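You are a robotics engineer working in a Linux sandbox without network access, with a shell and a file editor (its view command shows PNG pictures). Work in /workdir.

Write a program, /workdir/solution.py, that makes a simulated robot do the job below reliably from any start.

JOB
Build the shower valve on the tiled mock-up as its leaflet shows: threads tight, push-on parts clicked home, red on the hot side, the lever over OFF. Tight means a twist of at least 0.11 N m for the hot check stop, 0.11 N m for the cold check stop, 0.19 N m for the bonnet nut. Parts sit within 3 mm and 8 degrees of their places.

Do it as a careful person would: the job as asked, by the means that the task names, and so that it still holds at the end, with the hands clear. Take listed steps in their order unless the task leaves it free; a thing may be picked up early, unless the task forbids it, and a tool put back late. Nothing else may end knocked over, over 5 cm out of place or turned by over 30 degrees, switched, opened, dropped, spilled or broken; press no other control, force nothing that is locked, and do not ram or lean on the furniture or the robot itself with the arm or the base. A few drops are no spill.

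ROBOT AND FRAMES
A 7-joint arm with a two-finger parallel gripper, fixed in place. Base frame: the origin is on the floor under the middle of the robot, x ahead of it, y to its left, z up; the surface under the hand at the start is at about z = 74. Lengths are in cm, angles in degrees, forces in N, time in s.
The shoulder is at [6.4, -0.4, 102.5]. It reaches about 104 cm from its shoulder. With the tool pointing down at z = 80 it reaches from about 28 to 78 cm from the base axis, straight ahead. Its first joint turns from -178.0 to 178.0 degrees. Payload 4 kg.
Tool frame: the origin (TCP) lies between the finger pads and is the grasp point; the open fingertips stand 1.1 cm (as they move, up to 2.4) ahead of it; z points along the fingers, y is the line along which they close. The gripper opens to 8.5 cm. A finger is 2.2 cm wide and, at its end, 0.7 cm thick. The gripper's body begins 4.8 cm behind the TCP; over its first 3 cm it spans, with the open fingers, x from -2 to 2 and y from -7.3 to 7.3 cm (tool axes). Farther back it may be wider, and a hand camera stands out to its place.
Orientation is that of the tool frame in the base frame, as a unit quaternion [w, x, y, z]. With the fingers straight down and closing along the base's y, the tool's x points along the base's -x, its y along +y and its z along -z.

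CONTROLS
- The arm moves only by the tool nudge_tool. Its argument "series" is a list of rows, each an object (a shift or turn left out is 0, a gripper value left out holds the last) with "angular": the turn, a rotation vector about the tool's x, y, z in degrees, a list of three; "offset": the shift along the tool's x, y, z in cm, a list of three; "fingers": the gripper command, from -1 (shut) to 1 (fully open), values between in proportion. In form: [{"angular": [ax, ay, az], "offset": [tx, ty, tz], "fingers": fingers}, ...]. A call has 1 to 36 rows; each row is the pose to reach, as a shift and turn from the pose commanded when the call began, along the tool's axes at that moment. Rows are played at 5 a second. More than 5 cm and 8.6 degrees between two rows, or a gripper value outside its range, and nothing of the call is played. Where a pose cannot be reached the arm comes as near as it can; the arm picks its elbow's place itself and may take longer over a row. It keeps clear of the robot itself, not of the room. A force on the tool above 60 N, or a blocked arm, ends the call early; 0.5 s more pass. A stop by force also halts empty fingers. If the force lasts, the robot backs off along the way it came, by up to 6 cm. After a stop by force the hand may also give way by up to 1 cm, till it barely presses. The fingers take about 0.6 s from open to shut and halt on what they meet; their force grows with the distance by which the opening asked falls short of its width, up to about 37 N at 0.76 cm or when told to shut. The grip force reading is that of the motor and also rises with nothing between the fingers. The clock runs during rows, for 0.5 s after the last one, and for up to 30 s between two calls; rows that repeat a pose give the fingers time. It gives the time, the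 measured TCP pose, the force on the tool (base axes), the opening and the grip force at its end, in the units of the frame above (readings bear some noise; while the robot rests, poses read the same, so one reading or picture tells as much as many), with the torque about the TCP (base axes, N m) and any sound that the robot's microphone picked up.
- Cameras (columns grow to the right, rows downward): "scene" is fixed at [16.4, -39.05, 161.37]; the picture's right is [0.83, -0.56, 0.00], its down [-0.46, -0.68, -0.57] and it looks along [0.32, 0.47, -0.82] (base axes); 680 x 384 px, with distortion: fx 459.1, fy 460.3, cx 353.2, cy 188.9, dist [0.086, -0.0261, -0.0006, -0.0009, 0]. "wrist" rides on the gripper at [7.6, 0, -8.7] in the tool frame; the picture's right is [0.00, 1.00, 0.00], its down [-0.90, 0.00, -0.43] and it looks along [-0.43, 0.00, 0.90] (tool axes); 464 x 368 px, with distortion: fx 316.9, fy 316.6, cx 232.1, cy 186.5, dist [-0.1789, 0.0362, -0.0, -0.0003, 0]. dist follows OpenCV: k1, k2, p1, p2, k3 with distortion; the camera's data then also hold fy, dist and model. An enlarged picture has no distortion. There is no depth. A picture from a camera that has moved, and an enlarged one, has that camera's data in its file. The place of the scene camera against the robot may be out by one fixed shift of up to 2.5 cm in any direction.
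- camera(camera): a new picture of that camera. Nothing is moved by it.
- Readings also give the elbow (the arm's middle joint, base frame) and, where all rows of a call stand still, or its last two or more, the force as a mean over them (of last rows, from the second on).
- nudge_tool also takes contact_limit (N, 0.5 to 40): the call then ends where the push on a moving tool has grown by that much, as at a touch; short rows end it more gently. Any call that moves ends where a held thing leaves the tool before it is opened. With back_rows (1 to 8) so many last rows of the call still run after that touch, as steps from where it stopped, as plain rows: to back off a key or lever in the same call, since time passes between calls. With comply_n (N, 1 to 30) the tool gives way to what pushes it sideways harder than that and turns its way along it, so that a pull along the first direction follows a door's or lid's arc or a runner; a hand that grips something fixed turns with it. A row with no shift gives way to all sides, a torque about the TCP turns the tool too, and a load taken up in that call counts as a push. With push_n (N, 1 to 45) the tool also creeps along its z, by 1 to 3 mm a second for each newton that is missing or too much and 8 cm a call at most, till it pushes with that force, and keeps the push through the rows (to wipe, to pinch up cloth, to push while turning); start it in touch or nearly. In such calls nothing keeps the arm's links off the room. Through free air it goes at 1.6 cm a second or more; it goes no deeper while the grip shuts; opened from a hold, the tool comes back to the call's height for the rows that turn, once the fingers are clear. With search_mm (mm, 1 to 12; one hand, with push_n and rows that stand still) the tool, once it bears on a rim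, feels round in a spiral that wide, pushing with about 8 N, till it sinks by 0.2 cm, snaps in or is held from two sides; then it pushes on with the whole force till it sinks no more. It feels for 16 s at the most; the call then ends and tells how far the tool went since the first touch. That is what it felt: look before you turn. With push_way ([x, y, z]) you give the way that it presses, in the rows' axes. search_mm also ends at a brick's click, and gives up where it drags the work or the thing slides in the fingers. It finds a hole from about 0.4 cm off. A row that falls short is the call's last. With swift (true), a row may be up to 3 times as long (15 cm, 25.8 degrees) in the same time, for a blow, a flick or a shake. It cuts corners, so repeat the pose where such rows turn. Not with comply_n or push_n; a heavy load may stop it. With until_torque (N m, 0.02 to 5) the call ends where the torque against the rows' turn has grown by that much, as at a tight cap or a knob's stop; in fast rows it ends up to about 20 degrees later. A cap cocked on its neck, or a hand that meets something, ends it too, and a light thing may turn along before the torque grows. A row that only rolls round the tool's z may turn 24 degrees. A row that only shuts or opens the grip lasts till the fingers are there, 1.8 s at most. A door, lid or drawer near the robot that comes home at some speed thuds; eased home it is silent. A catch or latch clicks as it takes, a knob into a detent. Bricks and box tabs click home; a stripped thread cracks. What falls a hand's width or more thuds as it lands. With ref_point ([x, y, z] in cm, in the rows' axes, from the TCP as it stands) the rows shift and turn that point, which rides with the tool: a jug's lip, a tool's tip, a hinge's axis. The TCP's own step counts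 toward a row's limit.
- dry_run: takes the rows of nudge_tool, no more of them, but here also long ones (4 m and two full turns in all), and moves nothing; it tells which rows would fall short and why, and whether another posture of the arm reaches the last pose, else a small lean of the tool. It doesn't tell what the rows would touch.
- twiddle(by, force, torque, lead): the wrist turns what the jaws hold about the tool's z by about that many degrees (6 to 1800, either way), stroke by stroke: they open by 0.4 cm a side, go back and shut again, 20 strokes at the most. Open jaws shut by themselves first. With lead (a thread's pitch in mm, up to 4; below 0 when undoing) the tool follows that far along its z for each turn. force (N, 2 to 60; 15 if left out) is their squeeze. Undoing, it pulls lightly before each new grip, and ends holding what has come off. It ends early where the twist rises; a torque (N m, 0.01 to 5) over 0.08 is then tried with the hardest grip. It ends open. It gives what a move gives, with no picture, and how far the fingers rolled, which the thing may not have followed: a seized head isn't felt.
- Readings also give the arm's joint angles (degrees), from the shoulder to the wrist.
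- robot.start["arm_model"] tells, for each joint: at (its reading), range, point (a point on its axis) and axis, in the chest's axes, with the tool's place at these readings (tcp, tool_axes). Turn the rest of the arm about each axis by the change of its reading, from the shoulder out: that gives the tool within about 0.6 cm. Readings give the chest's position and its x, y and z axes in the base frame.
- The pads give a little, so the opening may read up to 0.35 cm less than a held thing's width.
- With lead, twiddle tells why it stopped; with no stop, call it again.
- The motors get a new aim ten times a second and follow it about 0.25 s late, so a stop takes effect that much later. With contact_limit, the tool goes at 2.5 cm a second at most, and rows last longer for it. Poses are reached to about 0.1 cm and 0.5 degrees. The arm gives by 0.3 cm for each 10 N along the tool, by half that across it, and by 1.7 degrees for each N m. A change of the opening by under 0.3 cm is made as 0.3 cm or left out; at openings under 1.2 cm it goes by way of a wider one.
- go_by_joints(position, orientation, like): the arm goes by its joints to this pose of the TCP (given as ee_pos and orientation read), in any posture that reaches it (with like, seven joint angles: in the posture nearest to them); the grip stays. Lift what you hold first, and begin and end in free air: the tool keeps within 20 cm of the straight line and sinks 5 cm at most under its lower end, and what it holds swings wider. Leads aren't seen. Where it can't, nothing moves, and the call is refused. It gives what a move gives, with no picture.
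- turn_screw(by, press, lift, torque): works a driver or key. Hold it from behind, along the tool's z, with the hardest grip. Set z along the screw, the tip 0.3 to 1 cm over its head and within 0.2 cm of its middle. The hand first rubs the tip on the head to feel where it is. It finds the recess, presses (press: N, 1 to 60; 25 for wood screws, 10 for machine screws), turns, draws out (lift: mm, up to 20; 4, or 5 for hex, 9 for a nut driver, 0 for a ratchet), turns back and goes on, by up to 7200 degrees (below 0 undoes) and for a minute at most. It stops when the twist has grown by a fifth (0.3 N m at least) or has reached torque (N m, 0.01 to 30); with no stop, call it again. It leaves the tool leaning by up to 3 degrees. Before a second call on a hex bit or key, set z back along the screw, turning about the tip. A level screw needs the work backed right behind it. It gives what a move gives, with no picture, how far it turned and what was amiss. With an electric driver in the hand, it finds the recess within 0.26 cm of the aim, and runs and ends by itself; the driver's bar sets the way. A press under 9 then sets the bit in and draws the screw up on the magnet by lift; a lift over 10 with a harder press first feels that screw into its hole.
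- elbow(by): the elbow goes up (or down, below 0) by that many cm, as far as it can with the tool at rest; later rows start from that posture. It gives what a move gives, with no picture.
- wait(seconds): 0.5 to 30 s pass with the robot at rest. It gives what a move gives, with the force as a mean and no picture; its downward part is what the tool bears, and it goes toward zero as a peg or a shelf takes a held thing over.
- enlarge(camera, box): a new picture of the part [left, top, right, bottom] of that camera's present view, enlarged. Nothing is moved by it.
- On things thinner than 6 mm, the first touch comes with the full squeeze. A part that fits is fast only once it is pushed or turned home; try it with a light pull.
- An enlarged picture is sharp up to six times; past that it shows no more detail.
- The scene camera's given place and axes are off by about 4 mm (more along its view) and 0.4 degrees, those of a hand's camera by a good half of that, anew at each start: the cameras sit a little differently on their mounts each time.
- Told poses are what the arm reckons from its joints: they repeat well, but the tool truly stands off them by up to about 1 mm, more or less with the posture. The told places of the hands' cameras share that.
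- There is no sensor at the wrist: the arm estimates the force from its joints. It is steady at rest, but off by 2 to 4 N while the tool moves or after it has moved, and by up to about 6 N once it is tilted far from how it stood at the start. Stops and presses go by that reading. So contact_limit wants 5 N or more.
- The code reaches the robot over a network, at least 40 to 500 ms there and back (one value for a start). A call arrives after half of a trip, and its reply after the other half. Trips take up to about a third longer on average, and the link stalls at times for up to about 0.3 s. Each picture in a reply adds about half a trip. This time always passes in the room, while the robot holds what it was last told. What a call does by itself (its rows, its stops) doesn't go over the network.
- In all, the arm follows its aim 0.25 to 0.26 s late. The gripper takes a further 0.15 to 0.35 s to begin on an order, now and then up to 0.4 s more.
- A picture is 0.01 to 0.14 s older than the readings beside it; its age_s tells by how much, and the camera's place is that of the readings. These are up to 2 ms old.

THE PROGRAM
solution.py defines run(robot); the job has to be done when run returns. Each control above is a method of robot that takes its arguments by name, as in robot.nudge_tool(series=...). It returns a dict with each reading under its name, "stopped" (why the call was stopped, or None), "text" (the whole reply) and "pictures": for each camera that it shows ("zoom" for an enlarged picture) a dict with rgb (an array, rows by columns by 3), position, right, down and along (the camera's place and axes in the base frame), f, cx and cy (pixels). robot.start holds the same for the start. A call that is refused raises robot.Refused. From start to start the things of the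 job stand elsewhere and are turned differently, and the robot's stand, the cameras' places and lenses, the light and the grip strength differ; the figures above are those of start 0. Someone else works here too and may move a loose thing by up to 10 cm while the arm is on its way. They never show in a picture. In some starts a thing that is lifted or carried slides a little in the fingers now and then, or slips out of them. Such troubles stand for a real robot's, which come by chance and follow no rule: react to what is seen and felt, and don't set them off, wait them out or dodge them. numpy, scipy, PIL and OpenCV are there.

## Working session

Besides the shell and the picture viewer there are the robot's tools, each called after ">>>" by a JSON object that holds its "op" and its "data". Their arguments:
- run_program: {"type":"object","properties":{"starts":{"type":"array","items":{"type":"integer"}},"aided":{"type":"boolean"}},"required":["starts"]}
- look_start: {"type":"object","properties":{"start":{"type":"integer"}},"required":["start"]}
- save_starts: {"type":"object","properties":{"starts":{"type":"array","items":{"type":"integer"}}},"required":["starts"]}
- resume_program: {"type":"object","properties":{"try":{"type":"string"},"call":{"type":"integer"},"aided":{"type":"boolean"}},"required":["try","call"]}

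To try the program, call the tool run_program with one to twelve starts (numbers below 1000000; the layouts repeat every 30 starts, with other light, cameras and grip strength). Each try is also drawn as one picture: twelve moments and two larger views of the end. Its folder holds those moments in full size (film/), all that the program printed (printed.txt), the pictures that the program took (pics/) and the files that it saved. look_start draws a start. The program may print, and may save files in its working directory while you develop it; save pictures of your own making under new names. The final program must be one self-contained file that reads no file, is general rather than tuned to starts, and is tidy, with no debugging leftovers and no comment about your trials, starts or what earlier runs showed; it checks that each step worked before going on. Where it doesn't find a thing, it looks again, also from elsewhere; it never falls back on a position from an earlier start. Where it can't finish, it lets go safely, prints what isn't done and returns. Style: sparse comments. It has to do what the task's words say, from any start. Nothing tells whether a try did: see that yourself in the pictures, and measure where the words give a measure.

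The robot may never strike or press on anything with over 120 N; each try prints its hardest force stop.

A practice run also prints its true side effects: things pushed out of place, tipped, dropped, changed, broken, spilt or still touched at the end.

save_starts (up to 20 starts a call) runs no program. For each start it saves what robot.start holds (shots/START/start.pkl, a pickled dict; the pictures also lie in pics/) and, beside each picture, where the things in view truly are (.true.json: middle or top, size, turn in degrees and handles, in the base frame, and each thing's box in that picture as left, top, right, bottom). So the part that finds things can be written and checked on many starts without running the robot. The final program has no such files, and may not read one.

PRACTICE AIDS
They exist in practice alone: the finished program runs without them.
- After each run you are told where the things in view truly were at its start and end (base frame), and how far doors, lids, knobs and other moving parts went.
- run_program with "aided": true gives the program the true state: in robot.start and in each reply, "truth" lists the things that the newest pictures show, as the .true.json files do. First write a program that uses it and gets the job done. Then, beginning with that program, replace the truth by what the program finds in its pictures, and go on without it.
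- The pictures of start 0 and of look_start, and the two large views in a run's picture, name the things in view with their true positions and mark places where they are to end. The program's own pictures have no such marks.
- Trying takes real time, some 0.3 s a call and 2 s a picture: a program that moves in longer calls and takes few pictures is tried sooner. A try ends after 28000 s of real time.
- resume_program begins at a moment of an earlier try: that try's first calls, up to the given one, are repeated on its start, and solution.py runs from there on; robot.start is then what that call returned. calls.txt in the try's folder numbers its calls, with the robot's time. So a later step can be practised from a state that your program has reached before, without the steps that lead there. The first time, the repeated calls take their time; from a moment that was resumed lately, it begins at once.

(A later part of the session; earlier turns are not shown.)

>>> {"op": "run_program", "data": {"starts": [510,511,512,513,514,515,516,517,518,519]}}

```text
start 510: the program ran to its end; ended at 1008 s after 416 calls; force stops 0; side effects: none; picture: runs/049_start510/film.png
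truly, at the start (base frame, cm): scald limit ring middle [65.2, -5.6, 74.8], turned 154.0 degrees; chrome sleeve middle [36.8, -20.5, 76.5], turned 81.0 degrees; shower trim plate middle [42.2, 24.6, 75.6], turned 90.0 degrees; hot check stop middle [35.2, -13.2, 75.0], turned 112.0 degrees; cold check stop middle [44.5, 4.2, 75.0], turned -56.0 degrees; mixer cartridge middle [64.1, -17.9, 75.7], turned -116.0 degrees; bonnet nut middle [56.7, -8.6, 75.3], turned 31.0 degrees; handle spline middle [59.8, -26.2, 74.9], turned 137.0 degrees; shower lever middle [71.3, 30.3, 75.8], turned 8.0 degrees; index cap middle [78.6, -19.4, 74.7], turned 144.0 degrees
truly, at the end (base frame, cm): chrome sleeve middle [60.0, 7.9, 82.1], turned 157.0 degrees; shower trim plate middle [60.0, 7.9, 81.4], turned -90.0 degrees; shower lever middle [56.8, 8.0, 86.6], turned -90.0 degrees; index cap middle [60.0, 8.0, 88.6], turned 169.0 degrees
The valve is built.

start 511: the program ran to its end; ended at 1013 s after 419 calls; force stops 0; side effects: none; picture: runs/049_start511/film.png
truly, at the start (base frame, cm): scald limit ring middle [50.9, -40.6, 74.8], turned 62.0 degrees; chrome sleeve middle [83.9, -28.4, 76.5], turned -55.0 degrees; shower trim plate middle [49.9, 23.8, 75.6], turned -60.0 degrees; hot check stop middle [58.2, -22.0, 75.0], turned -113.0 degrees; cold check stop middle [42.8, -39.7, 75.0], turned 79.0 degrees; mixer cartridge middle [64.7, -31.9, 75.7], turned -125.0 degrees; bonnet nut middle [62.2, -44.2, 75.3], turned 40.0 degrees; handle spline middle [51.0, -24.6, 74.9], turned 107.0 degrees; shower lever middle [76.9, 28.9, 75.8], turned -133.0 degrees; index cap middle [36.2, -11.0, 74.7], turned 112.0 degrees; shower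 valve leaflet middle [83.4, -0.2, 87.3], turned -86.0 degrees
truly, at the end (base frame, cm): chrome sleeve middle [60.0, -2.0, 82.1], turned -145.0 degrees; shower trim plate middle [60.0, -2.0, 81.4], turned -90.0 degrees; shower lever middle [56.8, -2.0, 86.6], turned -90.0 degrees; index cap middle [60.0, -2.0, 88.6], turned 131.0 degrees
bonnet nut: the part slipped out of the fingers
The valve is built.

start 512: the program ran to its end; ended at 1042 s after 409 calls; force stops 0; side effects: none; picture: runs/049_start512/film.png
truly, at the start (base frame, cm): scald limit ring middle [73.9, -13.9, 74.8], turned -155.0 degrees; chrome sleeve middle [69.7, -23.6, 76.5], turned 113.0 degrees; shower trim plate middle [51.1, 21.9, 75.6], turned -173.0 degrees; hot check stop middle [44.8, -20.9, 75.0], turned 120.0 degrees; cold check stop middle [68.3, -11.1, 75.0], turned 155.0 degrees; mixer cartridge middle [57.8, -21.1, 75.7], turned 157.0 degrees; bonnet nut middle [47.3, 2.1, 75.3], turned -106.0 degrees; handle spline middle [53.4, -10.3, 74.9], turned -148.0 degrees; shower lever middle [82.8, 32.8, 75.8], turned -155.0 degrees; index cap middle [79.1, -36.2, 74.7], turned 137.0 degrees
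truly, at the end (base frame, cm): chrome sleeve middle [65.1, 3.0, 82.1], turned 178.0 degrees; shower trim plate middle [65.2, 3.0, 81.4], turned -90.0 degrees; shower lever middle [61.7, 2.9, 86.6], turned -89.0 degrees; index cap middle [65.0, 3.0, 88.6], turned -162.0 degrees
The valve is built.

start 513: the program ran to its end; ended at 3588 s after 1072 calls; force stops 0; side effects: none; picture: runs/049_start513/film.png
truly, at the start (base frame, cm): scald limit ring middle [26.7, -35.9, 74.8], turned 121.0 degrees; chrome sleeve middle [8.5, -57.2, 76.5], turned 59.0 degrees; shower trim plate middle [49.5, -20.7, 75.6], turned -39.0 degrees; hot check stop middle [23.2, -67.5, 75.0], turned 13.0 degrees; cold check stop middle [35.1, -64.2, 75.0], turned 131.0 degrees; mixer cartridge middle [30.8, -79.9, 75.7], turned -171.0 degrees; bonnet nut middle [21.1, -60.4, 75.3], turned -91.0 degrees; shower lever middle [64.0, -33.7, 75.8], turned 119.0 degrees; index cap middle [27.5, -40.9, 74.7], turned -145.0 degrees
truly, at the end (base frame, cm): chrome sleeve middle [44.6, -47.4, 82.1], turned 64.0 degrees; shower trim plate middle [44.6, -47.4, 81.4], turned -135.0 degrees; shower lever middle [42.3, -45.1, 86.6], turned -136.0 degrees; index cap middle [44.6, -47.4, 88.6], turned -129.0 degrees
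chrome sleeve: the part slipped out of the fingers
handle spline: the part slipped out of the fingers
lever: the part slipped out of the fingers
lever: the part slipped out of the fingers
The valve is built.

start 514: the program ran to its end; ended at 1161 s after 485 calls; force stops 0; side effects: none; picture: runs/049_start514/film.png
truly, at the start (base frame, cm): scald limit ring middle [71.4, -8.3, 74.8], turned 132.0 degrees; chrome sleeve middle [54.2, -20.7, 76.5], turned -128.0 degrees; shower trim plate middle [57.0, 27.5, 75.6], turned 43.0 degrees; hot check stop middle [46.7, -17.8, 75.0], turned 144.0 degrees; cold check stop middle [65.5, -13.4, 75.0], turned 12.0 degrees; mixer cartridge middle [52.9, -10.9, 75.7], turned -175.0 degrees; bonnet nut middle [63.1, -27.6, 75.3], turned 147.0 degrees; handle spline middle [46.6, -3.4, 74.9], turned 174.0 degrees; shower lever middle [77.5, 25.6, 75.8], turned -134.0 degrees; index cap middle [46.1, -22.8, 74.7], turned 85.0 degrees
truly, at the end (base frame, cm): chrome sleeve middle [60.0, 7.9, 82.1], turned -63.0 degrees; shower trim plate middle [60.0, 8.0, 81.4], turned -91.0 degrees; shower lever middle [56.8, 8.1, 86.6], turned -92.0 degrees; index cap middle [60.0, 8.0, 88.6], turned 116.0 degrees
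bonnet nut: the part slipped out of the fingers
lever: the part slipped out of the fingers
The valve is built.

start 515: the program ran to its end; ended at 1133 s after 459 calls; force stops 0; side effects: none; picture: runs/049_start515/film.png
truly, at the start (base frame, cm): scald limit ring middle [52.1, -20.7, 74.8], turned -89.0 degrees; chrome sleeve middle [45.4, -11.4, 76.5], turned -36.0 degrees; shower trim plate middle [46.3, 18.8, 75.6], turned 108.0 degrees; hot check stop middle [60.2, -20.6, 75.0], turned -118.0 degrees; cold check stop middle [56.2, -38.7, 75.0], turned -16.0 degrees; mixer cartridge middle [82.1, -19.7, 75.7], turned -105.0 degrees; bonnet nut middle [71.1, -19.0, 75.3], turned -153.0 degrees; handle spline middle [83.6, -31.9, 74.9], turned -146.0 degrees; shower lever middle [72.3, 19.5, 75.8], turned -166.0 degrees; index cap middle [53.1, -33.4, 74.7], turned -99.0 degrees
truly, at the end (base frame, cm): chrome sleeve middle [65.0, 3.0, 82.1], turned 32.0 degrees; shower trim plate middle [65.1, 3.0, 81.4], turned -90.0 degrees; shower lever middle [61.8, 3.0, 86.6], turned -90.0 degrees; index cap middle [65.0, 3.0, 88.6], turned -58.0 degrees
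The valve is built.

start 516: the program ran to its end; ended at 967 s after 403 calls; force stops 0; side effects: none; picture: runs/049_start516/film.png
truly, at the start (base frame, cm): scald limit ring middle [15.8, -52.0, 74.8], turned -86.0 degrees; chrome sleeve middle [39.7, -61.8, 76.5], turned 113.0 degrees; shower trim plate middle [58.4, -17.0, 75.6], turned 70.0 degrees; hot check stop middle [23.9, -67.9, 75.0], turned 166.0 degrees; cold check stop middle [30.0, -51.7, 75.0], turned 44.0 degrees; mixer cartridge middle [30.1, -29.0, 75.7], turned -27.0 degrees; bonnet nut middle [16.7, -43.4, 75.3], turned 53.0 degrees; handle spline middle [21.8, -37.5, 74.9], turned -177.0 degrees; shower lever middle [82.2, -19.1, 75.8], turned 79.0 degrees; index cap middle [32.0, -47.6, 74.7], turned -92.0 degrees
truly, at the end (base frame, cm): chrome sleeve middle [51.7, -40.3, 82.1], turned 158.0 degrees; shower trim plate middle [51.7, -40.4, 81.4], turned -135.0 degrees; shower lever middle [49.4, -37.9, 86.6], turned -137.0 degrees; index cap middle [51.6, -40.3, 88.6], turned -77.0 degrees
The valve is built.

start 517: the program ran to its end; ended at 1119 s after 434 calls; force stops 0; side effects: none; picture: runs/049_start517/film.png
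truly, at the start (base frame, cm): scald limit ring middle [34.4, -24.9, 74.8], turned 60.0 degrees; chrome sleeve middle [45.9, -6.9, 76.5], turned 54.0 degrees; shower trim plate middle [43.4, 26.3, 75.6], turned -109.0 degrees; hot check stop middle [72.3, -24.6, 75.0], turned -121.0 degrees; cold check stop middle [73.0, -18.0, 75.0], turned 165.0 degrees; mixer cartridge middle [61.0, -24.1, 75.7], turned 26.0 degrees; bonnet nut middle [47.9, -36.2, 75.3], turned -100.0 degrees; handle spline middle [51.4, -30.3, 74.9], turned 111.0 degrees; shower lever middle [67.6, 20.7, 75.8], turned 18.0 degrees; index cap middle [57.2, -16.8, 74.7], turned 179.0 degrees
truly, at the end (base frame, cm): chrome sleeve middle [60.0, -2.0, 82.1], turned 10.0 degrees; shower trim plate middle [60.0, -2.0, 81.4], turned -90.0 degrees; shower lever middle [56.8, -2.0, 86.6], turned -90.0 degrees; index cap middle [60.0, -2.0, 88.6], turned -90.0 degrees
mixer cartridge: it is not where it was
The valve is built.

start 518: the program ran to its end; ended at 942 s after 393 calls; force stops 0; side effects: none; picture: runs/049_start518/film.png
truly, at the start (base frame, cm): scald limit ring middle [21.1, -59.7, 74.8], turned -95.0 degrees; chrome sleeve middle [34.0, -44.7, 76.5], turned -10.0 degrees; shower trim plate middle [62.0, -10.7, 75.6], turned -100.0 degrees; hot check stop middle [35.9, -71.9, 75.0], turned -34.0 degrees; cold check stop middle [28.4, -60.7, 75.0], turned -88.0 degrees; mixer cartridge middle [40.2, -54.1, 75.7], turned 45.0 degrees; bonnet nut middle [23.8, -39.9, 75.3], turned -9.0 degrees; handle spline middle [52.7, -55.5, 74.9], turned 116.0 degrees; shower lever middle [72.9, -30.0, 75.8], turned -70.0 degrees; index cap middle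 [35.5, -63.2, 74.7], turned -167.0 degrees
truly, at the end (base frame, cm): chrome sleeve middle [55.2, -36.7, 82.1], turned 50.0 degrees; shower trim plate middle [55.2, -36.8, 81.4], turned -135.0 degrees; shower lever middle [53.0, -34.4, 86.6], turned -137.0 degrees; index cap middle [55.2, -36.8, 88.6], turned -142.0 degrees
The valve is built.

start 519: the program ran to its end; ended at 1186 s after 455 calls; force stops 0; side effects: none; picture: runs/049_start519/film.png
truly, at the start (base frame, cm): scald limit ring middle [47.2, -24.8, 74.8], turned 83.0 degrees; chrome sleeve middle [55.5, -37.6, 76.5], turned 166.0 degrees; shower trim plate middle [52.2, 17.7, 75.6], turned 31.0 degrees; hot check stop middle [73.9, -13.1, 75.0], turned 95.0 degrees; cold check stop middle [77.6, -31.0, 75.0], turned 120.0 degrees; mixer cartridge middle [33.8, -8.6, 75.7], turned -152.0 degrees; bonnet nut middle [62.8, -26.6, 75.3], turned 76.0 degrees; handle spline middle [68.2, -35.6, 74.9], turned 14.0 degrees; shower lever middle [82.5, 26.5, 75.8], turned -48.0 degrees; index cap middle [36.3, -36.7, 74.7], turned 16.0 degrees
truly, at the end (base frame, cm): chrome sleeve middle [60.0, -2.0, 82.1], turned 152.0 degrees; shower trim plate middle [60.0, -2.0, 81.4], turned -90.0 degrees; shower lever middle [56.8, -2.0, 86.6], turned -90.0 degrees; index cap middle [60.0, -2.0, 88.6], turned 65.0 degrees
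scald limit ring: the part slipped out of the fingers
chrome sleeve: the part slipped out of the fingers
The valve is built.
```

```bash
cd /workdir && ls runs/049_start513 runs/049_start513/film; cmp solution.py dev/final_v4.py && echo same; cat runs/049_start513/printed.txt; wc -l runs/049_start513/calls.txt; sed -n 1,30p runs/049_start513/calls.txt | cut -c1-220
```

```text
runs/049_start513:
calls.txt
film
film.png
pics
printed.txt
solution.py

runs/049_start513/film:
00_0s.png
01_51s.png
02_116s.png
03_340s.png
04_550s.png
05_813s.png
06_1257s.png
07_1667s.png
08_2068s.png
09_2568s.png
10_3013s.png
11_3588s.png
same
chrome sleeve: the part slipped out of the fingers
handle spline: the part slipped out of the fingers
lever: the part slipped out of the fingers
lever: the part slipped out of the fingers
The valve is built.
1072 runs/049_start513/calls.txt
1 1.0 s nudge_tool
2 4.1 s nudge_tool
3 6.7 s nudge_tool
4 8.0 s elbow
5 10.8 s nudge_tool
6 12.0 s elbow
7 12.1 s camera
8 14.3 s nudge_tool
9 14.4 s camera
10 16.2 s nudge_tool
11 16.3 s camera
12 18.5 s nudge_tool
13 18.6 s camera
14 22.3 s nudge_tool
15 22.4 s camera
16 24.8 s nudge_tool
17 24.9 s camera
18 27.3 s nudge_tool
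19 27.4 s camera
20 31.0 s nudge_tool
21 31.1 s camera
22 33.3 s nudge_tool
23 33.4 s camera
24 37.5 s nudge_tool
25 37.5 s camera
26 40.6 s nudge_tool
27 40.6 s camera
28 43.3 s nudge_tool
29 45.7 s nudge_tool
30 47.0 s elbow
```

View /workdir/runs/049_start513/film.png

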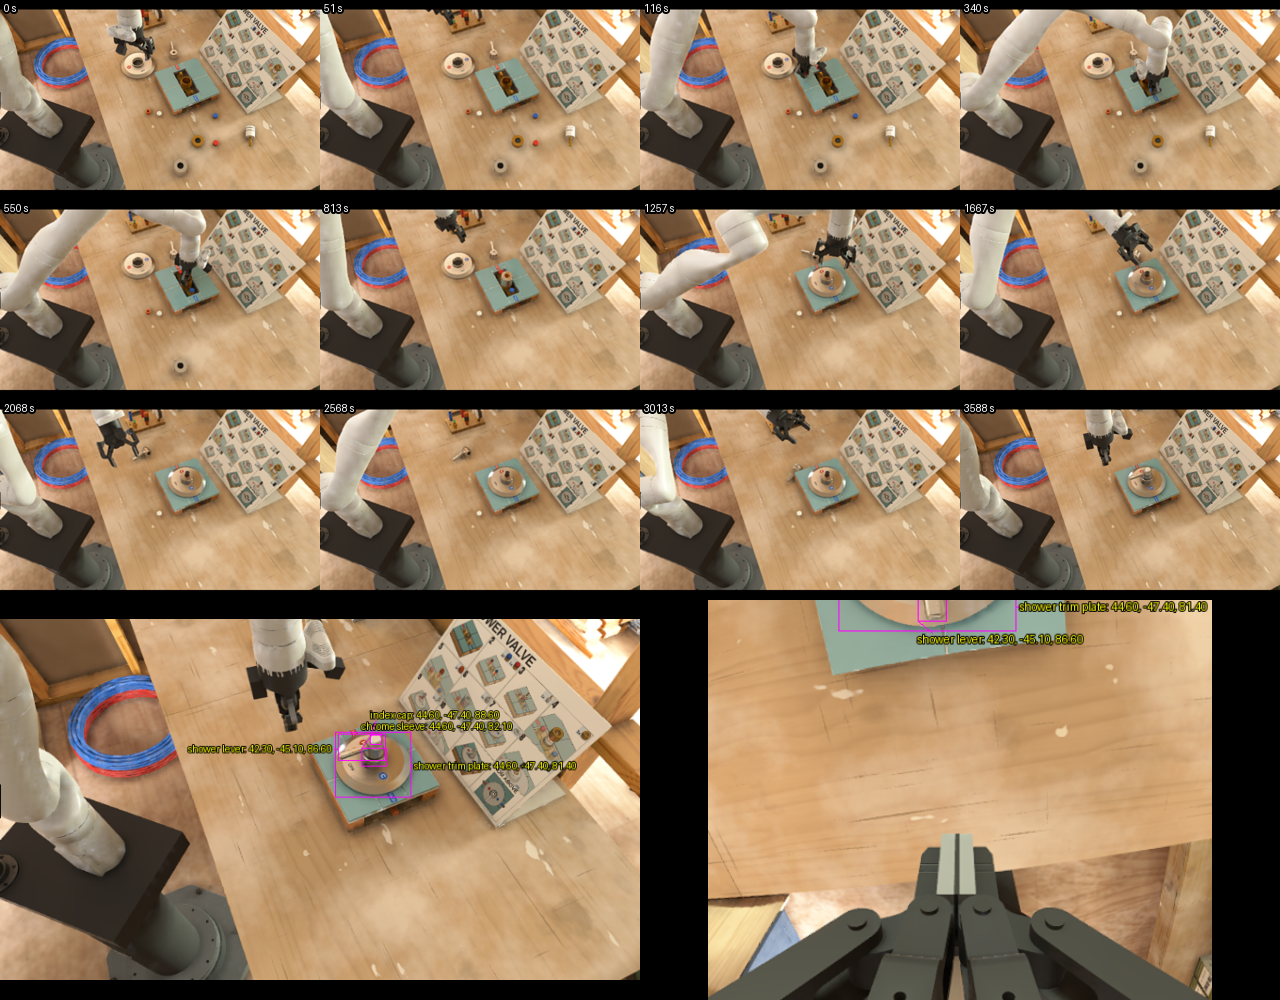

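```bash
cd /workdir && sed -n 520,1150p solution.py
```

```text
        sides = np.array([sample(ink, view.project(line + s * out)).mean(1) for s in (1, -1)])
        offsets, falls = peak(-np.gradient(ndimage.gaussian_filter1d(sides, 25 * view.pixel(place)), axis=1), steps)
        if falls.min() <= 0 or abs(offsets.mean()) > 0.12 or np.ptp(sides, axis=1).min() < 25:
            return None
        place = place + across * (offsets[0] - offsets[1]) / 2
    return view.project(place)


def fit_mockup(views, middle, yaw):
    """Fits the mock-up's place and the hand camera's mounting error to the labels as seen from several sides."""
    shift = np.median([v.mount(np.zeros(3), np.zeros(6)).tool[0] - v.reading for v in views], axis=0)

    def misfit(x, found):
        rows = [(view.mount(shift, x[3:]).on_plane(uv, TILE + 0.03) - side * LABEL_V * heading(x[2] + 90))[:2] - x[:2]
                for view, side, uv in found]
        return np.concatenate(rows + [x[3:] * 0.1])

    x = np.r_[middle[:2], yaw, np.zeros(6)]
    for scale in (0.3, 0.1):
        found = [(view, side, find_label(view.mount(shift, x[3:]), x, x[2], side)) for view in views for side in (1, -1)]
        found = [row for row in found if row[2] is not None]
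        fit = least_squares(misfit, x, args=(found,), loss="cauchy", f_scale=scale)
        x = fit.x
    if (abs(fit.fun[:-6]) < 0.1).sum() < 14:
        raise Trouble("the labels do not fit their pictures")
    return at_height(x, TILE), x[2], shift, x[3:]


# ---------------------------------------------------------------- finding parts

CHANCE = 0.22  # the score that a wrong fit may get from the grain and from other things


def edge_field(image, sigma):
    """Each pixel's edge as its doubled angle, of length 1 where it stands clear of the grain; also the grain."""
    smooth = blur(image, sigma)
    gx, gy = (cv2.Sobel(smooth, -1, *order) / 8 for order in ((1, 0), (0, 1)))
    xx, yy, xy = (np.einsum("ijk,ijk->ij", a, b) for a, b in ((gx, gx), (gy, gy), (gx, gy)))
    grain = 2.2 * math.sqrt(np.median(xx + yy)) + 0.3 / sigma
    return np.dstack([xx - yy, 2 * xy]) / (xx + yy + grain ** 2)[..., None], smooth, grain


def doubled(normals):
    x, y = normals[..., 0], normals[..., 1]
    return np.stack([x * x - y * y, 2 * x * y], -1)


def likeness(log, tile, paints):
    red, green, blue = np.moveaxis(log - tile, -1, 0)
    table = np.array(list(PAINTS.values()), np.float32)[paints]
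    off = (np.stack([red - green, green - blue, green], -1) - table[..., :3]) / table[..., 3:]
    return 1 / (1 + (off * off).sum(-1) ** 2)


def visible(view, part):
    """What the view shows of the part, and which share of its edges that is."""
    others = [other for other in (*view.site.pipes, *view.site.built.values())
              if other.kind is not part.kind and np.linalg.norm(other.middle - part.middle) < 10]
    edges, pieces, patches, paints = part.seen_from(view.origin, others)
    e, c = view.shows(edges), view.shows(patches)
    return edges[e], pieces[e], patches[c], paints[c], e.sum() / max(len(e), 1)


def agreement(view, edges, pieces, patches, paints, sigma):
    """How well edges and paint agree with the picture; the points may be stacks of several poses."""
    uv, normals = view.normals(edges, pieces)
    lengths = np.linalg.norm(pieces, axis=-1)
    lines = ((sample(view.field(sigma)[0], uv) * doubled(normals)).sum(-1) * lengths).sum(-1) / np.maximum(lengths.sum(-1), 3)
    if len(paints) < 4:
        return lines
    paint = likeness(sample(view.log, view.project(patches)), view.site.tile, paints).mean(-1)
    return lines * np.minimum(0.2 + 1.2 * paint, 1)


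def rated(views, part):
    scores, lengths = [], []
    for view in views:
        *seen, share = visible(view, part)
        scores.append(agreement(view, *seen, 0.025 / view.pixel(part.middle)) * min(share / 0.75, 1))
        lengths.append(np.linalg.norm(seen[1], axis=1).sum() / max(min(share / 0.75, 1), 0.3) + 1e-6)
    score = float(np.average(scores, weights=lengths))
    return replace(part, score=score, evidence=(score - CHANCE) * sum(lengths))


def soundness(views, part):
    """The score, held down by the direction whose edges agree worst, where a fit to some other thing's edge fails."""
    directions, worst = doubled(np.array([heading(angle) for angle in range(0, 180, 15)])), []
    for view in views:
        edges, pieces, patches, paints, _ = visible(view, part)
        weights = np.maximum(directions @ doubled(view.normals(edges, pieces)[1]).T, 0) ** 2
        sigma = 0.025 / view.pixel(part.middle)
        worst.append(agreement(view, edges, 5 * weights[..., None] * pieces, patches, paints, sigma).min())
    return (part.score + np.mean(worst)) / 2


def edge_offsets(view, part, ways, reach):
    """For each edge point: how the ways move it across its edge, how far off the edge is seen and how clearly."""
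    edges, pieces, *_ = visible(view, part)
    pixel, steps = view.pixel(part.middle), np.linspace(-reach, reach, 33)
    _, smooth, grain = view.field(min(reach / 8, 0.04) / pixel)
    uv, normals = view.normals(edges, pieces)
    across = np.gradient(sample(smooth, uv[:, None] + steps[:, None] / pixel * normals[:, None]), steps / pixel, axis=1)
    slope = np.linalg.norm(across, axis=-1)
    crest = (slope >= np.roll(slope, 1, 1)) & (slope >= np.roll(slope, -1, 1)) & (abs(steps) < reach)
    merit = crest * slope / (slope + 2 * grain) * np.exp(-(steps / reach) ** 2 * 1.5)
    offsets, height = peak(slope * (abs(np.arange(33) - merit.argmax(1)[:, None]) <= 1), steps)
    moves = [way[:3] + np.cross(np.radians(way[3:]), edges - part.middle) for way in ways]
    effect = np.column_stack([((view.project(edges + 0.01 * move) - uv) * normals).sum(1) for move in moves]) * pixel * 100
    return effect, offsets, height ** 2 / (height ** 2 + 4 * grain ** 2)


def pull_to_edges(views, part, ways):
    """Moves the part in these ways till its edges lie on those seen."""
    total, prior = np.zeros(len(ways)), 0.01
    for reach in np.geomspace(0.4, max(0.08, 1.5 * min(view.pixel(part.middle) for view in views)), 5):
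        effect, offsets, trust = map(np.concatenate, zip(*(edge_offsets(view, part, ways, reach) for view in views)))
        step = np.zeros(len(ways))
        for _ in range(5):
            weights = trust / (1 + ((effect @ step - offsets) / (reach / 3)) ** 2)
            step = np.linalg.solve(effect.T * weights @ effect + prior * np.eye(len(ways)),
                                   effect.T @ (weights * offsets) - prior * total)
        total += step
        part = part.shifted(*np.split(step @ ways, 2))
    return rated(views, part)


def match(views, part, shifts, spins=(), starts=2):
    """The best fit of the part within these shifts and turns, each to either side."""
    ways = np.array([[*shift, 0, 0, 0] for shift in shifts] + [[0, 0, 0, *spin] for spin in spins])
    spread = np.linalg.norm(ways / np.repeat([0.12, min(20 / part.kind.span, 5)], 3), axis=1)
    count = int(np.clip(np.prod(np.maximum(spread, 1)), 20, 3000))
    moves, spins = np.split((qmc.Halton(len(ways), seed=0).random(count) * 2 - 1) @ ways, 2, axis=1)
    turns = Rotation.from_rotvec(spins, degrees=True).as_matrix().transpose(0, 2, 1)

    def tried(points):
        return (points - part.middle) @ turns + (part.middle + moves)[:, None]

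    merits, hulls, seeds = np.zeros(count), tried(part.hull[::5]), [part]
    for view in views:
        edges, pieces, patches, paints, _ = visible(view, part)
        merits += agreement(view, tried(edges), pieces @ turns, tried(patches), paints, 0.09 / view.pixel(part.middle))
    for _ in range(starts):
        best = merits.argmax()
        seeds.append(part.shifted(moves[best], spins[best]))
        merits[np.linalg.norm(hulls - hulls[best], axis=-1).mean(1) < 0.4] = -1
    return likeliest(pull_to_edges(views, seed, ways) for seed in seeds)


def likeliest(fits):
    return max(fits, key=lambda fit: fit.evidence if fit.evidence > 0 else fit.score - 1)


def beats(fit, plainer):
    return fit.evidence > plainer.evidence + 0.15 * abs(plainer.evidence) + 2


def distinct(fits):
    """The fits that differ from all better ones, the best first."""
    kept = []
    for fit in sorted(fits, key=lambda fit: -fit.score):
        if all(np.linalg.norm(fit.middle - other.middle) > 0.5 or fit.axis @ other.axis < 0.97 for other in kept):
            kept.append(fit)
    return kept


def match_resting(views, part, reach, starts=2):
    turns = part.kind.keyed or part.slanted
    return match(views, part, np.eye(3)[:2] * reach, [UP * min(20 * reach, 25)] * int(turns), starts)


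def match_free(views, part, reach, lean):
    """A fit that does not count on the part resting on a level top; the first view gives its bearing."""
    sight = views[0].axes.T * np.array([[0.6], [0.6], [reach]])
    sight[2] = unit(part.middle - views[0].origin) * reach
    return match(views, part, sight, part.R.T[:2 + part.kind.keyed] * lean, starts=4)


def sightings(view, kind, rest, level, allowed):
    """The likeliest places in the whole picture for a part that rests in this way, each fitted."""
    cell = 0.2
    z = np.median(kind.resting(rest, np.zeros(3), 0, level).seen_from(1000 * UP)[0][:, 2])
    corners = view.on_plane(np.array([[0, 0], [1, 0], [0, 1], [1, 1]]) * view.size, z)[:, :2]
    middle = view.on_plane(view.middle, z)[:2]
    low, high = np.maximum(corners.min(0), middle - 36), np.minimum(corners.max(0), middle + 36)
    x, y = np.meshgrid(np.arange(low[0], high[0], cell), np.arange(low[1], high[1], cell))
    grid = np.dstack([x, y, np.full(x.shape, z)])
    free, border = allowed(grid) & view.inside(view.project(grid)), int(kind.span / cell) + 1
    if not free.any():
        return []
    crop = tuple(slice(max(i.min() - border, 0), i.max() + border) for i in free.nonzero())
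    grid, free = grid[crop], free[crop]
    shown = view.shows(grid)
    plan = sample(blur(view.rgb, 0.3 * cell / view.pixel(at_height(middle, z))), view.project(grid))
    lines = blur(edge_field(plan, 0.7)[0], 0.8) * shown[..., None]
    slant = (view.origin - at_height(middle, z)) / (view.origin[2] - z)

    @functools.cache
    def layer(k):
        values = lines[..., k] if k < 2 else likeness(np.log(plan + 12), view.site.tile, k - 2) * shown
        return np.pad(values, border).astype(np.float32)

    def gather(points, indices, weights):
        total = np.zeros(free.shape, np.float32)
        cells = ((points - (points[:, 2:] - z) * slant) / cell).round().astype(int).clip(-border, border) + border
        for (column, row, _), k, weight in zip(cells, indices, weights):
            total += np.float32(weight) * layer(k)[row:row + free.shape[0], column:column + free.shape[1]]
        return total / max(len(points), 1)

    yaws = np.arange(0, 360, 12 if kind.span > 8 else 20) if kind.keyed or rest[0] % 180 else [0]
    scores = []
    for yaw in yaws:
        edges, pieces, patches, paints = kind.resting(rest, np.zeros(3), yaw, level).seen_from(1000 * slant)
        weights, halves = -doubled(unit(pieces - pieces[:, 2:] * slant)), []
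        for sign in (1, -1):
            some = np.flatnonzero(sign * weights @ doubled(heading(yaw)) > 0)
            some = some[np.linspace(0, len(some) - 1, min(len(some), 45)).astype(int)]
            halves.append(sum(gather(edges[some], [k] * len(some), weights[some, k]) for k in (0, 1)))
        score = 0.6 * np.minimum(*halves) + 0.4 * np.maximum(*halves)
        paint = gather(patches, 2 + paints, np.ones(len(paints)))
        scores.append((score + 0.15) * (0.1 + paint if len(paints) else 1))
    best, turned = np.max(scores, axis=0) * free, np.argmax(scores, axis=0)
    found = []
    for least in best.max() * np.array([0, 0, 0.75, 0.8, 0.85]):
        index = np.unravel_index(best.argmax(), best.shape)
        if best[index] > max(least, 0.1):
            found.append(match_resting([view], kind.resting(rest, grid[index], yaws[turned[index]], level), 0.5, 1))
        best[np.linalg.norm(grid - grid[index], axis=-1) < 2] = 0
    return found


def leaning_plates(view):
    """Fits of the trim plate at any slant, from the red and blue spots that could be its dots."""
    pixel, rays, fits = view.pixel(view.on_plane(view.middle, TILE)), [], []
    for colour, other in ((0, 1), (2, 0)):
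        tint = view.log[..., colour] - view.log[..., other]
        like = blur(tint, 0.6 / pixel) - blur(tint, 1.2 / pixel)
        spots = np.argwhere((like == ndimage.maximum_filter(like, 9)) & (like > 0.05))
        spots = spots[np.argsort(-like[tuple(spots.T)])[:7], ::-1]
        rays.append([unit(view.on_plane(uv, TILE) - view.origin) for uv in spots])
    outline = PLATE.resting(UPRIGHT, np.zeros(3), 0, 0).seen_from(1000 * UP)
    (red_dot, blue_dot), none = (body.p for body in PLATE.bodies[1:]), np.zeros(0)
    for red, blue in itertools.product(*rays):
        poses = []
        for ratio, roll in itertools.product(np.geomspace(0.75, 1.33, 35), range(-48, 49, 4)):
            y = blue * ratio - red
            x = unit(np.cross(y, UP))
            R = np.column_stack([x, unit(y), np.cross(x, unit(y))]) @ turn([0, 1, 0], roll)
            p = view.origin + red * np.linalg.norm(blue_dot - red_dot) / max(np.linalg.norm(y), 0.01) - R @ red_dot
            if R[2, 2] > 0.6 and BENCH - 1 < p[2] - PLATE.radius * math.hypot(*R[:2, 2]) < TILE + 6:
                poses.append((p, R.T))
        if poses:
            places, turns = map(np.array, zip(*poses))
            merits = agreement(view, outline[0] @ turns + places[:, None], outline[1] @ turns, none, none, 0.18 / pixel)
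            fits.append((merits.max(), Part(PLATE, places[merits.argmax()], turns[merits.argmax()].T)))
    return [match_free([view], part, 1, 5) for _, part in sorted(fits, key=lambda fit: -fit[0])[:2]]


def find_leaflet(views, middle, yaw):
    """The middle of the leaflet's lower edge and the way it leans back; None if it is not seen."""
    slope = unit([LEAFLET_RUN, 0, LEAFLET_RISE])
    foot = [((0.2, v, 0.3), (-0.6, v, 0)) for v in np.linspace(-20, 20, 30)]
    sides = [(s * slope + (0, side * (LEAFLET_HALF - 0.4), 0), s * slope + (0, side * (LEAFLET_HALF + 0.6), 0))
             for s in np.linspace(1, 10, 10) for side in (1, -1)]
    pairs = np.array(foot + sides)
    u, v = np.meshgrid(np.arange(TILE_HALF, 28, 0.3), np.arange(-10, 14, 0.5))
    places = at_height(middle, BENCH) + np.outer(u, heading(yaw)) + np.outer(v, heading(yaw + 90))
    best = (0.0, None)
    for turned in yaw + np.arange(-8, 8.1, 1.5):
        points = places[:, None, None] + pairs @ turn(UP, turned).T
        steps = []
        for view in views:
            uv = view.project(points)
            blue = sample(view.log[..., 2], uv)
            steps.append(np.clip(blue[..., 0] - blue[..., 1], 0, 0.3) * view.inside(uv).all(-1))
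        scores = np.max(steps, axis=0).mean(1)
        if scores.max() > max(best[0], 0.15):
            best = scores.max(), (places[scores.argmax()], turned)
    return best[1]


# ---------------------------------------------------------------- the arm
< truncated lines 282-353 >
...}") from refusal
        self.sounds += " ".join(line for line in self.reply["text"].splitlines() if line.startswith("heard"))
        if self.reply["stopped"] or name == "twiddle" or "push_n" in arguments or "out of reach" in self.reply["text"]:
            self.p, self.R = self.measured()
        if self.load is not None and ("left the tool" in str(self.reply["stopped"]) or self.width < self.held_width - 0.7):
            self.load = None
            raise Dropped("the part slipped out of the fingers")
        return self.reply

    def play(self, poses, may_fall_short=False, **options):
        """Runs through the poses; tells whether a touch that was asked for ended it."""
        while poses:
            count = min(len(poses), 36)
            turns = [rotvec(self.R.T @ R) for _, R in poses[:count]]
            count = next((i + 1 for i, w in enumerate(turns) if np.linalg.norm(w) > 150), count)
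            rows = [{"offset": (self.R.T @ (p - self.p)).tolist(), "angular": w.tolist()}
                    for (p, _), w in zip(poses[:count], turns)]
            before = self.p, self.R
            self.p, self.R = poses[count - 1]
            try:
                reply = self.call("nudge_tool", series=rows, **options)
            except Trouble as trouble:
                if not isinstance(trouble, Dropped):
                    self.p, self.R = before
                raise
            if reply["stopped"]:
                if "contact_limit" in options and "as much as was asked" in reply["stopped"]:
                    return True
                if "left the tool" in reply["stopped"]:
                    return self.line(*poses[-1], step=1, **options)
                raise Trouble(reply["stopped"])
            if np.linalg.norm(self.measured()[0] - poses[count - 1][0]) > 0.4:
                self.p, self.R = self.measured()
                if "out of reach" in reply["text"] and np.linalg.norm(self.p - poses[count - 1][0]) > 1 and not may_fall_short:
                    raise Trouble("the arm fell short of its aim")
            poses = poses[count:]
        return False

    def line(self, p, R=None, step=2.5, rest=0, **options):
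        R = self.R if R is None else R
        w = rotvec(R @ self.R.T)
        count = max(1, math.ceil(max(np.linalg.norm(p - self.p) / step, np.linalg.norm(w) / 7)))
        poses = [(self.p + s * (p - self.p), turn(w, s) @ self.R) for s in np.arange(1, count + 1) / count]
        return self.play(poses + poses[-1:] * rest, **options)

    def touch(self, p, step=0.4):
        """Feels its way toward p; tells whether something stopped it. The force reading jumps, so a stop has to repeat."""
        last = None
        for _ in range(6):
            if not self.line(p, step=step, contact_limit=7) or np.linalg.norm(self.p - p) < 0.15:
                return False
            if last is not None and np.linalg.norm(self.p - last) < 0.15:
                break
            last = self.p
        return True

    def push(self, forces):
        """Bears down with each force in turn till something snaps; gives the height reached.

        The arm gives upward and outward under the load, and the rows take that back.
        """
        outward, upward, last = self.R.T @ heading(self.reach.azimuth(self.p)) * GIVE_OUT, self.R[2] * GIVE_UP, 0
        for force in forces:
            if last and "snap" in self.sounds:
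                break
            options = {"push_n": force, "push_way": (-self.R[2]).tolist()} if force <= 45 else {}
            shift = (outward if options else outward + upward) * (last - force)
            self.call("nudge_tool", series=[{"offset": (shift * s).tolist()} for s in (0.6, 1, 1, 1, 1)], **options)
            last = force
        z = self.measured()[0][2]
        self.call("nudge_tool", series=[{"offset": ((outward + upward) * last * s).tolist()} for s in (0.5, 1)])
        self.p, self.R = self.measured()
        return z

    def rise(self, z):
        """Straight up; after a push the arm first has to give back what it gave."""
        for _ in range(2):
            if self.p[2] < z - 0.1:
                self.line(at_height(self.p, z), step=1.2)

    def settle(self, p, R):
        """Goes to a pose close by and takes out what the arm misses it by."""
        self.line(p, R, step=1, rest=1)
        for _ in range(2):
            self.p, self.R = self.measured()
            if np.linalg.norm((self.p - p)[:2]) < 0.05 and np.linalg.norm(rotvec(self.R.T @ R)) < 0.4:
                break
            self.line(p, R, rest=1)

    def fingers(self, width):
        self.call("nudge_tool", series=[{"fingers": float(np.clip(width / 4.25 - 1, -1, 1))}])

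    def release(self, width):
        self.load = None
        self.fingers(width)

    def balls(self):
        hand = hand_balls(self.width)
        return hand if self.load is None else np.vstack([hand, np.pad(self.load.skin, ((0, 0), (0, 1)))])

    def ways(self, goal):
        """Ways from here to the goal, the plainest first: round the shoulder, by the joints, drawn in between the ends."""
        reach, here, wrist = self.reach, (self.p, self.R), self.reply["joint angles"][6]
        ends = np.array([[reach.azimuth(p), reach.radius(p), p[2], *hand_angles(R)] for p, R in (here, goal)])
        ends[:, 3] = wrap(ends[:, 3] - ends[:, 0])
        ends[0, 3] += 360 * round((wrist - ends[0, 3]) / 360)
        span = abs(ends[1] - ends[0])
        steps = np.linspace(*ends, 2 + int(max(np.linalg.norm(goal[0] - here[0]) / 2, (span[0] + span[3:].sum()) / 7)))
        if self.load is not None:
            steps[1:-1, 2] = ends[:, 2].min()
        yield [(at_height(reach.shoulder + radius * heading(azimuth), z), hand_axes(azimuth + roll, tilt, bank))
               for azimuth, radius, z, roll, tilt, bank in steps]
        first, last = reach.joints(*here), reach.joints(*goal)
        first[6] += 360 * round((wrist - first[6]) / 360)
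        drawn_in = [[np.array([q[0], lift, 0, elbow, 0, 180 - lift - elbow, np.clip(q[6], -120, 120)]) for q in (first, last)]
                    for lift, elbow in ((40, 90), (25, 100), (20, 85), (40, 60), (10, 85))]
        for between in [[]] + drawn_in:
            postures = [q for a, b in itertools.pairwise([first, *between, last])
                        for q in np.linspace(a, b, 2 + int(abs(b - a) @ (0.6, 0.6, 0, 0.5, 0.15, 0.2, 0.15)))[1:]]
            yield [here] + [reach.pose(q) for q in postures]

    def raised(self, poses, blocks, margin):
        """The way lifted over what stands in it; None if that is out of reach."""
        balls, index = self.balls(), np.arange(len(poses))
        heights = np.array([p[2] + max(lift_needed(moved(balls, p, R), blocks, margin), 0) for p, R in poses])
        heights = (heights - 1.5 * np.maximum(abs(index - index[:, None]) - 2, 0)).max(1)
        poses = [(at_height(p, z), R) for (p, R), z in zip(poses, heights)]
        return poses if min(self.reach.room(*pose) for pose in poses) > min(self.reach.room(self.p, self.R), 0) - 3 else None

    def travel(self, p, R, blocks, margin=2.0):
        self.untangle()
        here, goal = (self.p, self.R), (p, R)
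        poses = next(filter(None, (self.raised(way, blocks, gap) for gap in (margin, 0.5) for way in self.ways(goal))), None)
        if poses is None:
            raise Trouble("there is no way there")
        poses.append(goal)
        poses = resampled([here] + poses, 3 if self.load is None else 1.8) + [goal]
        turned = np.cumsum([0] + [np.linalg.norm(rotvec(b[1] @ a[1].T)) for a, b in zip(poses, poses[1:])])
        legs = turned * math.ceil(turned[-1] / 100) // (turned[-1] + 1)
        for leg in np.unique(legs):
            self.play([pose for pose, own in zip(poses, legs) if own == leg])
            if abs(self.reply["joint angles"][2]) > 22:
                self.call("elbow", by=30)

    def untangle(self):
        """Where the shoulder or the wrist has flipped, brings the arm back, high up, to the posture that plans count on."""
        reach, joints = self.reach, self.reply["joint angles"]
        if joints[5] > 0 and abs(reach.joints(self.p, self.R)[0] - joints[0]) < 90:
            return
        azimuth = reach.azimuth(self.p)
        p, R = at_height(reach.shoulder + 45 * heading(azimuth), 106), hand_axes(azimuth)
        unwound = self.R @ turn(UP, math.copysign(25, joints[6]))
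        for pose in ((self.p + 6 * UP, unwound), (p, unwound)):
            self.line(*pose, may_fall_short=True)
        x, y, z, w = Rotation.from_matrix(R).as_quat()
        self.call("go_by_joints", position=p.tolist(), orientation=[w, x, y, z], like=reach.joints(p, R).tolist())
        self.p, self.R = self.measured()

    def look(self, site, p=None, size=None):
        """A picture of the hand camera: all of it, or enlarged to show this size round a point."""
        if p is None:
            picture = self.robot.camera(camera="wrist")["pictures"]["wrist"]
        else:
            self.lens.origin, self.lens.axes = self.p + self.R @ LENS, self.R @ LENS_AXES
            half = self.lens.size * np.clip(size / self.lens.pixel(p) / self.lens.size[1], 1 / 6, 1) / 2
            middle = np.clip(self.lens.project(p), half, self.lens.size - half)
            box = np.r_[middle - half, middle + half].round().astype(int).tolist()
            picture = self.robot.enlarge(camera="wrist", box=box)["pictures"]["zoom"]
        view = View(picture).mount(self.shift, self.error)
        view.reading, view.opening, view.site = self.measured()[0], self.width, site
        return view


def resampled(poses, step):
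    """The same way in even steps that a row may take."""
    turns = [rotvec(b[1] @ a[1].T) for a, b in zip(poses, poses[1:])]
    lengths = [max(np.linalg.norm(b[0] - a[0]) / step, np.linalg.norm(w) / 7.5, 1e-6)
               for a, b, w in zip(poses, poses[1:], turns)]
    marks = np.r_[0, np.cumsum(lengths)]
    rows = []
    for mark in np.linspace(0, marks[-1], math.ceil(marks[-1]) + 1)[1:]:
        i = min(np.searchsorted(marks, mark) - 1, len(turns) - 1)
        share = (mark - marks[i]) / lengths[i]
        rows.append((poses[i][0] + share * (poses[i + 1][0] - poses[i][0]), turn(turns[i], share) @ poses[i][1]))
    return rows


def camera_pose(target, distance, yaw, tilt):
    """The hand's pose from which the camera looks straight at the target."""
    R = hand_axes(yaw, tilt)
    return target - R @ (LENS + LENS_AXES[:, 2] * distance), R


# ---------------------------------------------------------------- the bench and plans on it

# Beyond the work place: u, v, half the extent along each, and the height that is kept clear of.
KEEP_OUT = [(0, 73, 25, 30, 10), (35, 78, 17, 30, 28), (0, -88, 60, 30, 21), (70, 0, 30, 110, 40)]


class Site:
    """What is known of the bench. The mock-up's axes: u toward the leaflet, v toward HOT."""

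    def __init__(self, middle, yaw):
        self.middle, self.yaw = middle, yaw
        self.tile, self.leaflet = np.zeros(3), None
        self.loose, self.built = {}, {VALVE: self.seat(VALVE, VALVE.home)}
        self.pipes = [PIPE.resting(LYING, self.at(0, side * (PIPE_END - PIPE.height / 2)), yaw + 90, PIPE_Z - PIPE.radius)
                      for side in (1, -1)]

    def at(self, u, v, z=BENCH):
        return at_height(self.middle + u * heading(self.yaw) + v * heading(self.yaw + 90), z)

    def place(self, points):
        return np.moveaxis((points - self.middle) @ turn(UP, self.yaw)[:, :2], -1, 0)

    def seat(self, kind, foot):
        return Part(kind, self.at(0, kind.side, TILE + foot), turn(UP, self.yaw + 180))

    def twist(self, part):
        """How far a keyed part is turned from the way it should point."""
        return abs(wrap(bearing(part.R[:, 0]) - self.yaw - 180)) * part.kind.keyed

    def seats(self, part):
        kind, off = part.kind, part.p - self.seat(part.kind, 0).p
        return (np.linalg.norm(off[:2]) < 0.35 and kind.home - 0.4 < off[2] < kind.entry + 0.35
                and part.axis[2] > 0.99 and self.twist(part) < 3)

    @property
    def top(self):
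        return max(part.hull[:, 2].max() for part in self.built.values())

    @property
    def mockup(self):
        return np.array([block(self.middle, self.yaw, TILE_HALF, TILE_HALF, 0, TILE)])

    def blocks(self, but=None):
        foot, yaw = self.leaflet or (self.at(TILE_HALF + 2, 0), self.yaw)
        half = LEAFLET_HALF + (1.5 if self.leaflet else 8)
        rows = [block(foot + heading(yaw) * LEAFLET_RUN * (1 + share) / 2, yaw, LEAFLET_RUN * (1 - share) / 2 + 0.3, half, 0,
                      BENCH + LEAFLET_RISE * (share + 1 / 20)) for share in np.arange(20) / 20]
        rows += [block(self.at(u, v), self.yaw, half_u, half_v, 0, BENCH + height) for u, v, half_u, half_v, height in KEEP_OUT]
        parts = [part for part in (*self.pipes, *self.loose.values(), *self.built.values()) if part.kind is not but]
        return np.array([*rows, *self.mockup, *(row for part in parts for row in part.blocks())])

    def way_out(self, part):
        """The level shift that takes a part from under a pipe's end or an open side of the mock-up."""
        u, v = abs(self.place(part.skin[part.skin[:, 2] < PIPE_Z]))
        depths = np.where(u < PIPE.radius + 0.6, PIPE_END + 0.6, TILE_HALF + 0.2) - v
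        return heading(self.yaw + 90) * np.sign(self.place(part.middle)[1]) * depths[u < TILE_HALF - 2].max(initial=0)

    def levels(self):
        """The heights of the tops that a part could rest on."""
        parts = [*self.built.values()] + [part for part in self.loose.values() if part.kind is PLATE]
        return sorted({BENCH, TILE} | {round(row[7] - 0.1, 1) for part in parts for row in part.blocks()})

    def open_at(self, level, but):
        """A test for the places where a part could rest at this level."""
        blocks = self.blocks(but)
        higher, under = blocks[blocks[:, 7] > level + 0.15], blocks[abs(blocks[:, 7] - level - 0.05) <= 0.1]

        def test(points):
            coarse = points[::3, ::3]
            free = (plan_gaps(coarse, higher) > 0).all(-1) & ((level == BENCH) | (plan_gaps(coarse, under) < 0).any(-1))
            return free.repeat(3, 0).repeat(3, 1)[:points.shape[0], :points.shape[1]]

        return test

    def free_spots(self, reach, kind, near):
        """Places on the bench with room for the part and the hand, the best first."""
        spots = np.array([self.at(u, v) for u in range(-26, 9, 3) for v in range(-38, 33, 3)])
        gaps = np.minimum(plan_gaps(spots, self.blocks(kind)).min(1) - kind.span / 2, 7)
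        costs = [abs(reach.radius(spot) - 56) / 8 + np.linalg.norm(spot - near) / 25 for spot in spots] - gaps
        return spots[np.argsort(costs)[:4]]


def strain(reach, p, R, balls, blocks, margin=1.2):
    """How awkward a pose of the hand is; infinite where it is out of reach or hits something."""
    room = reach.room(p, R)
    if room < 0:
```

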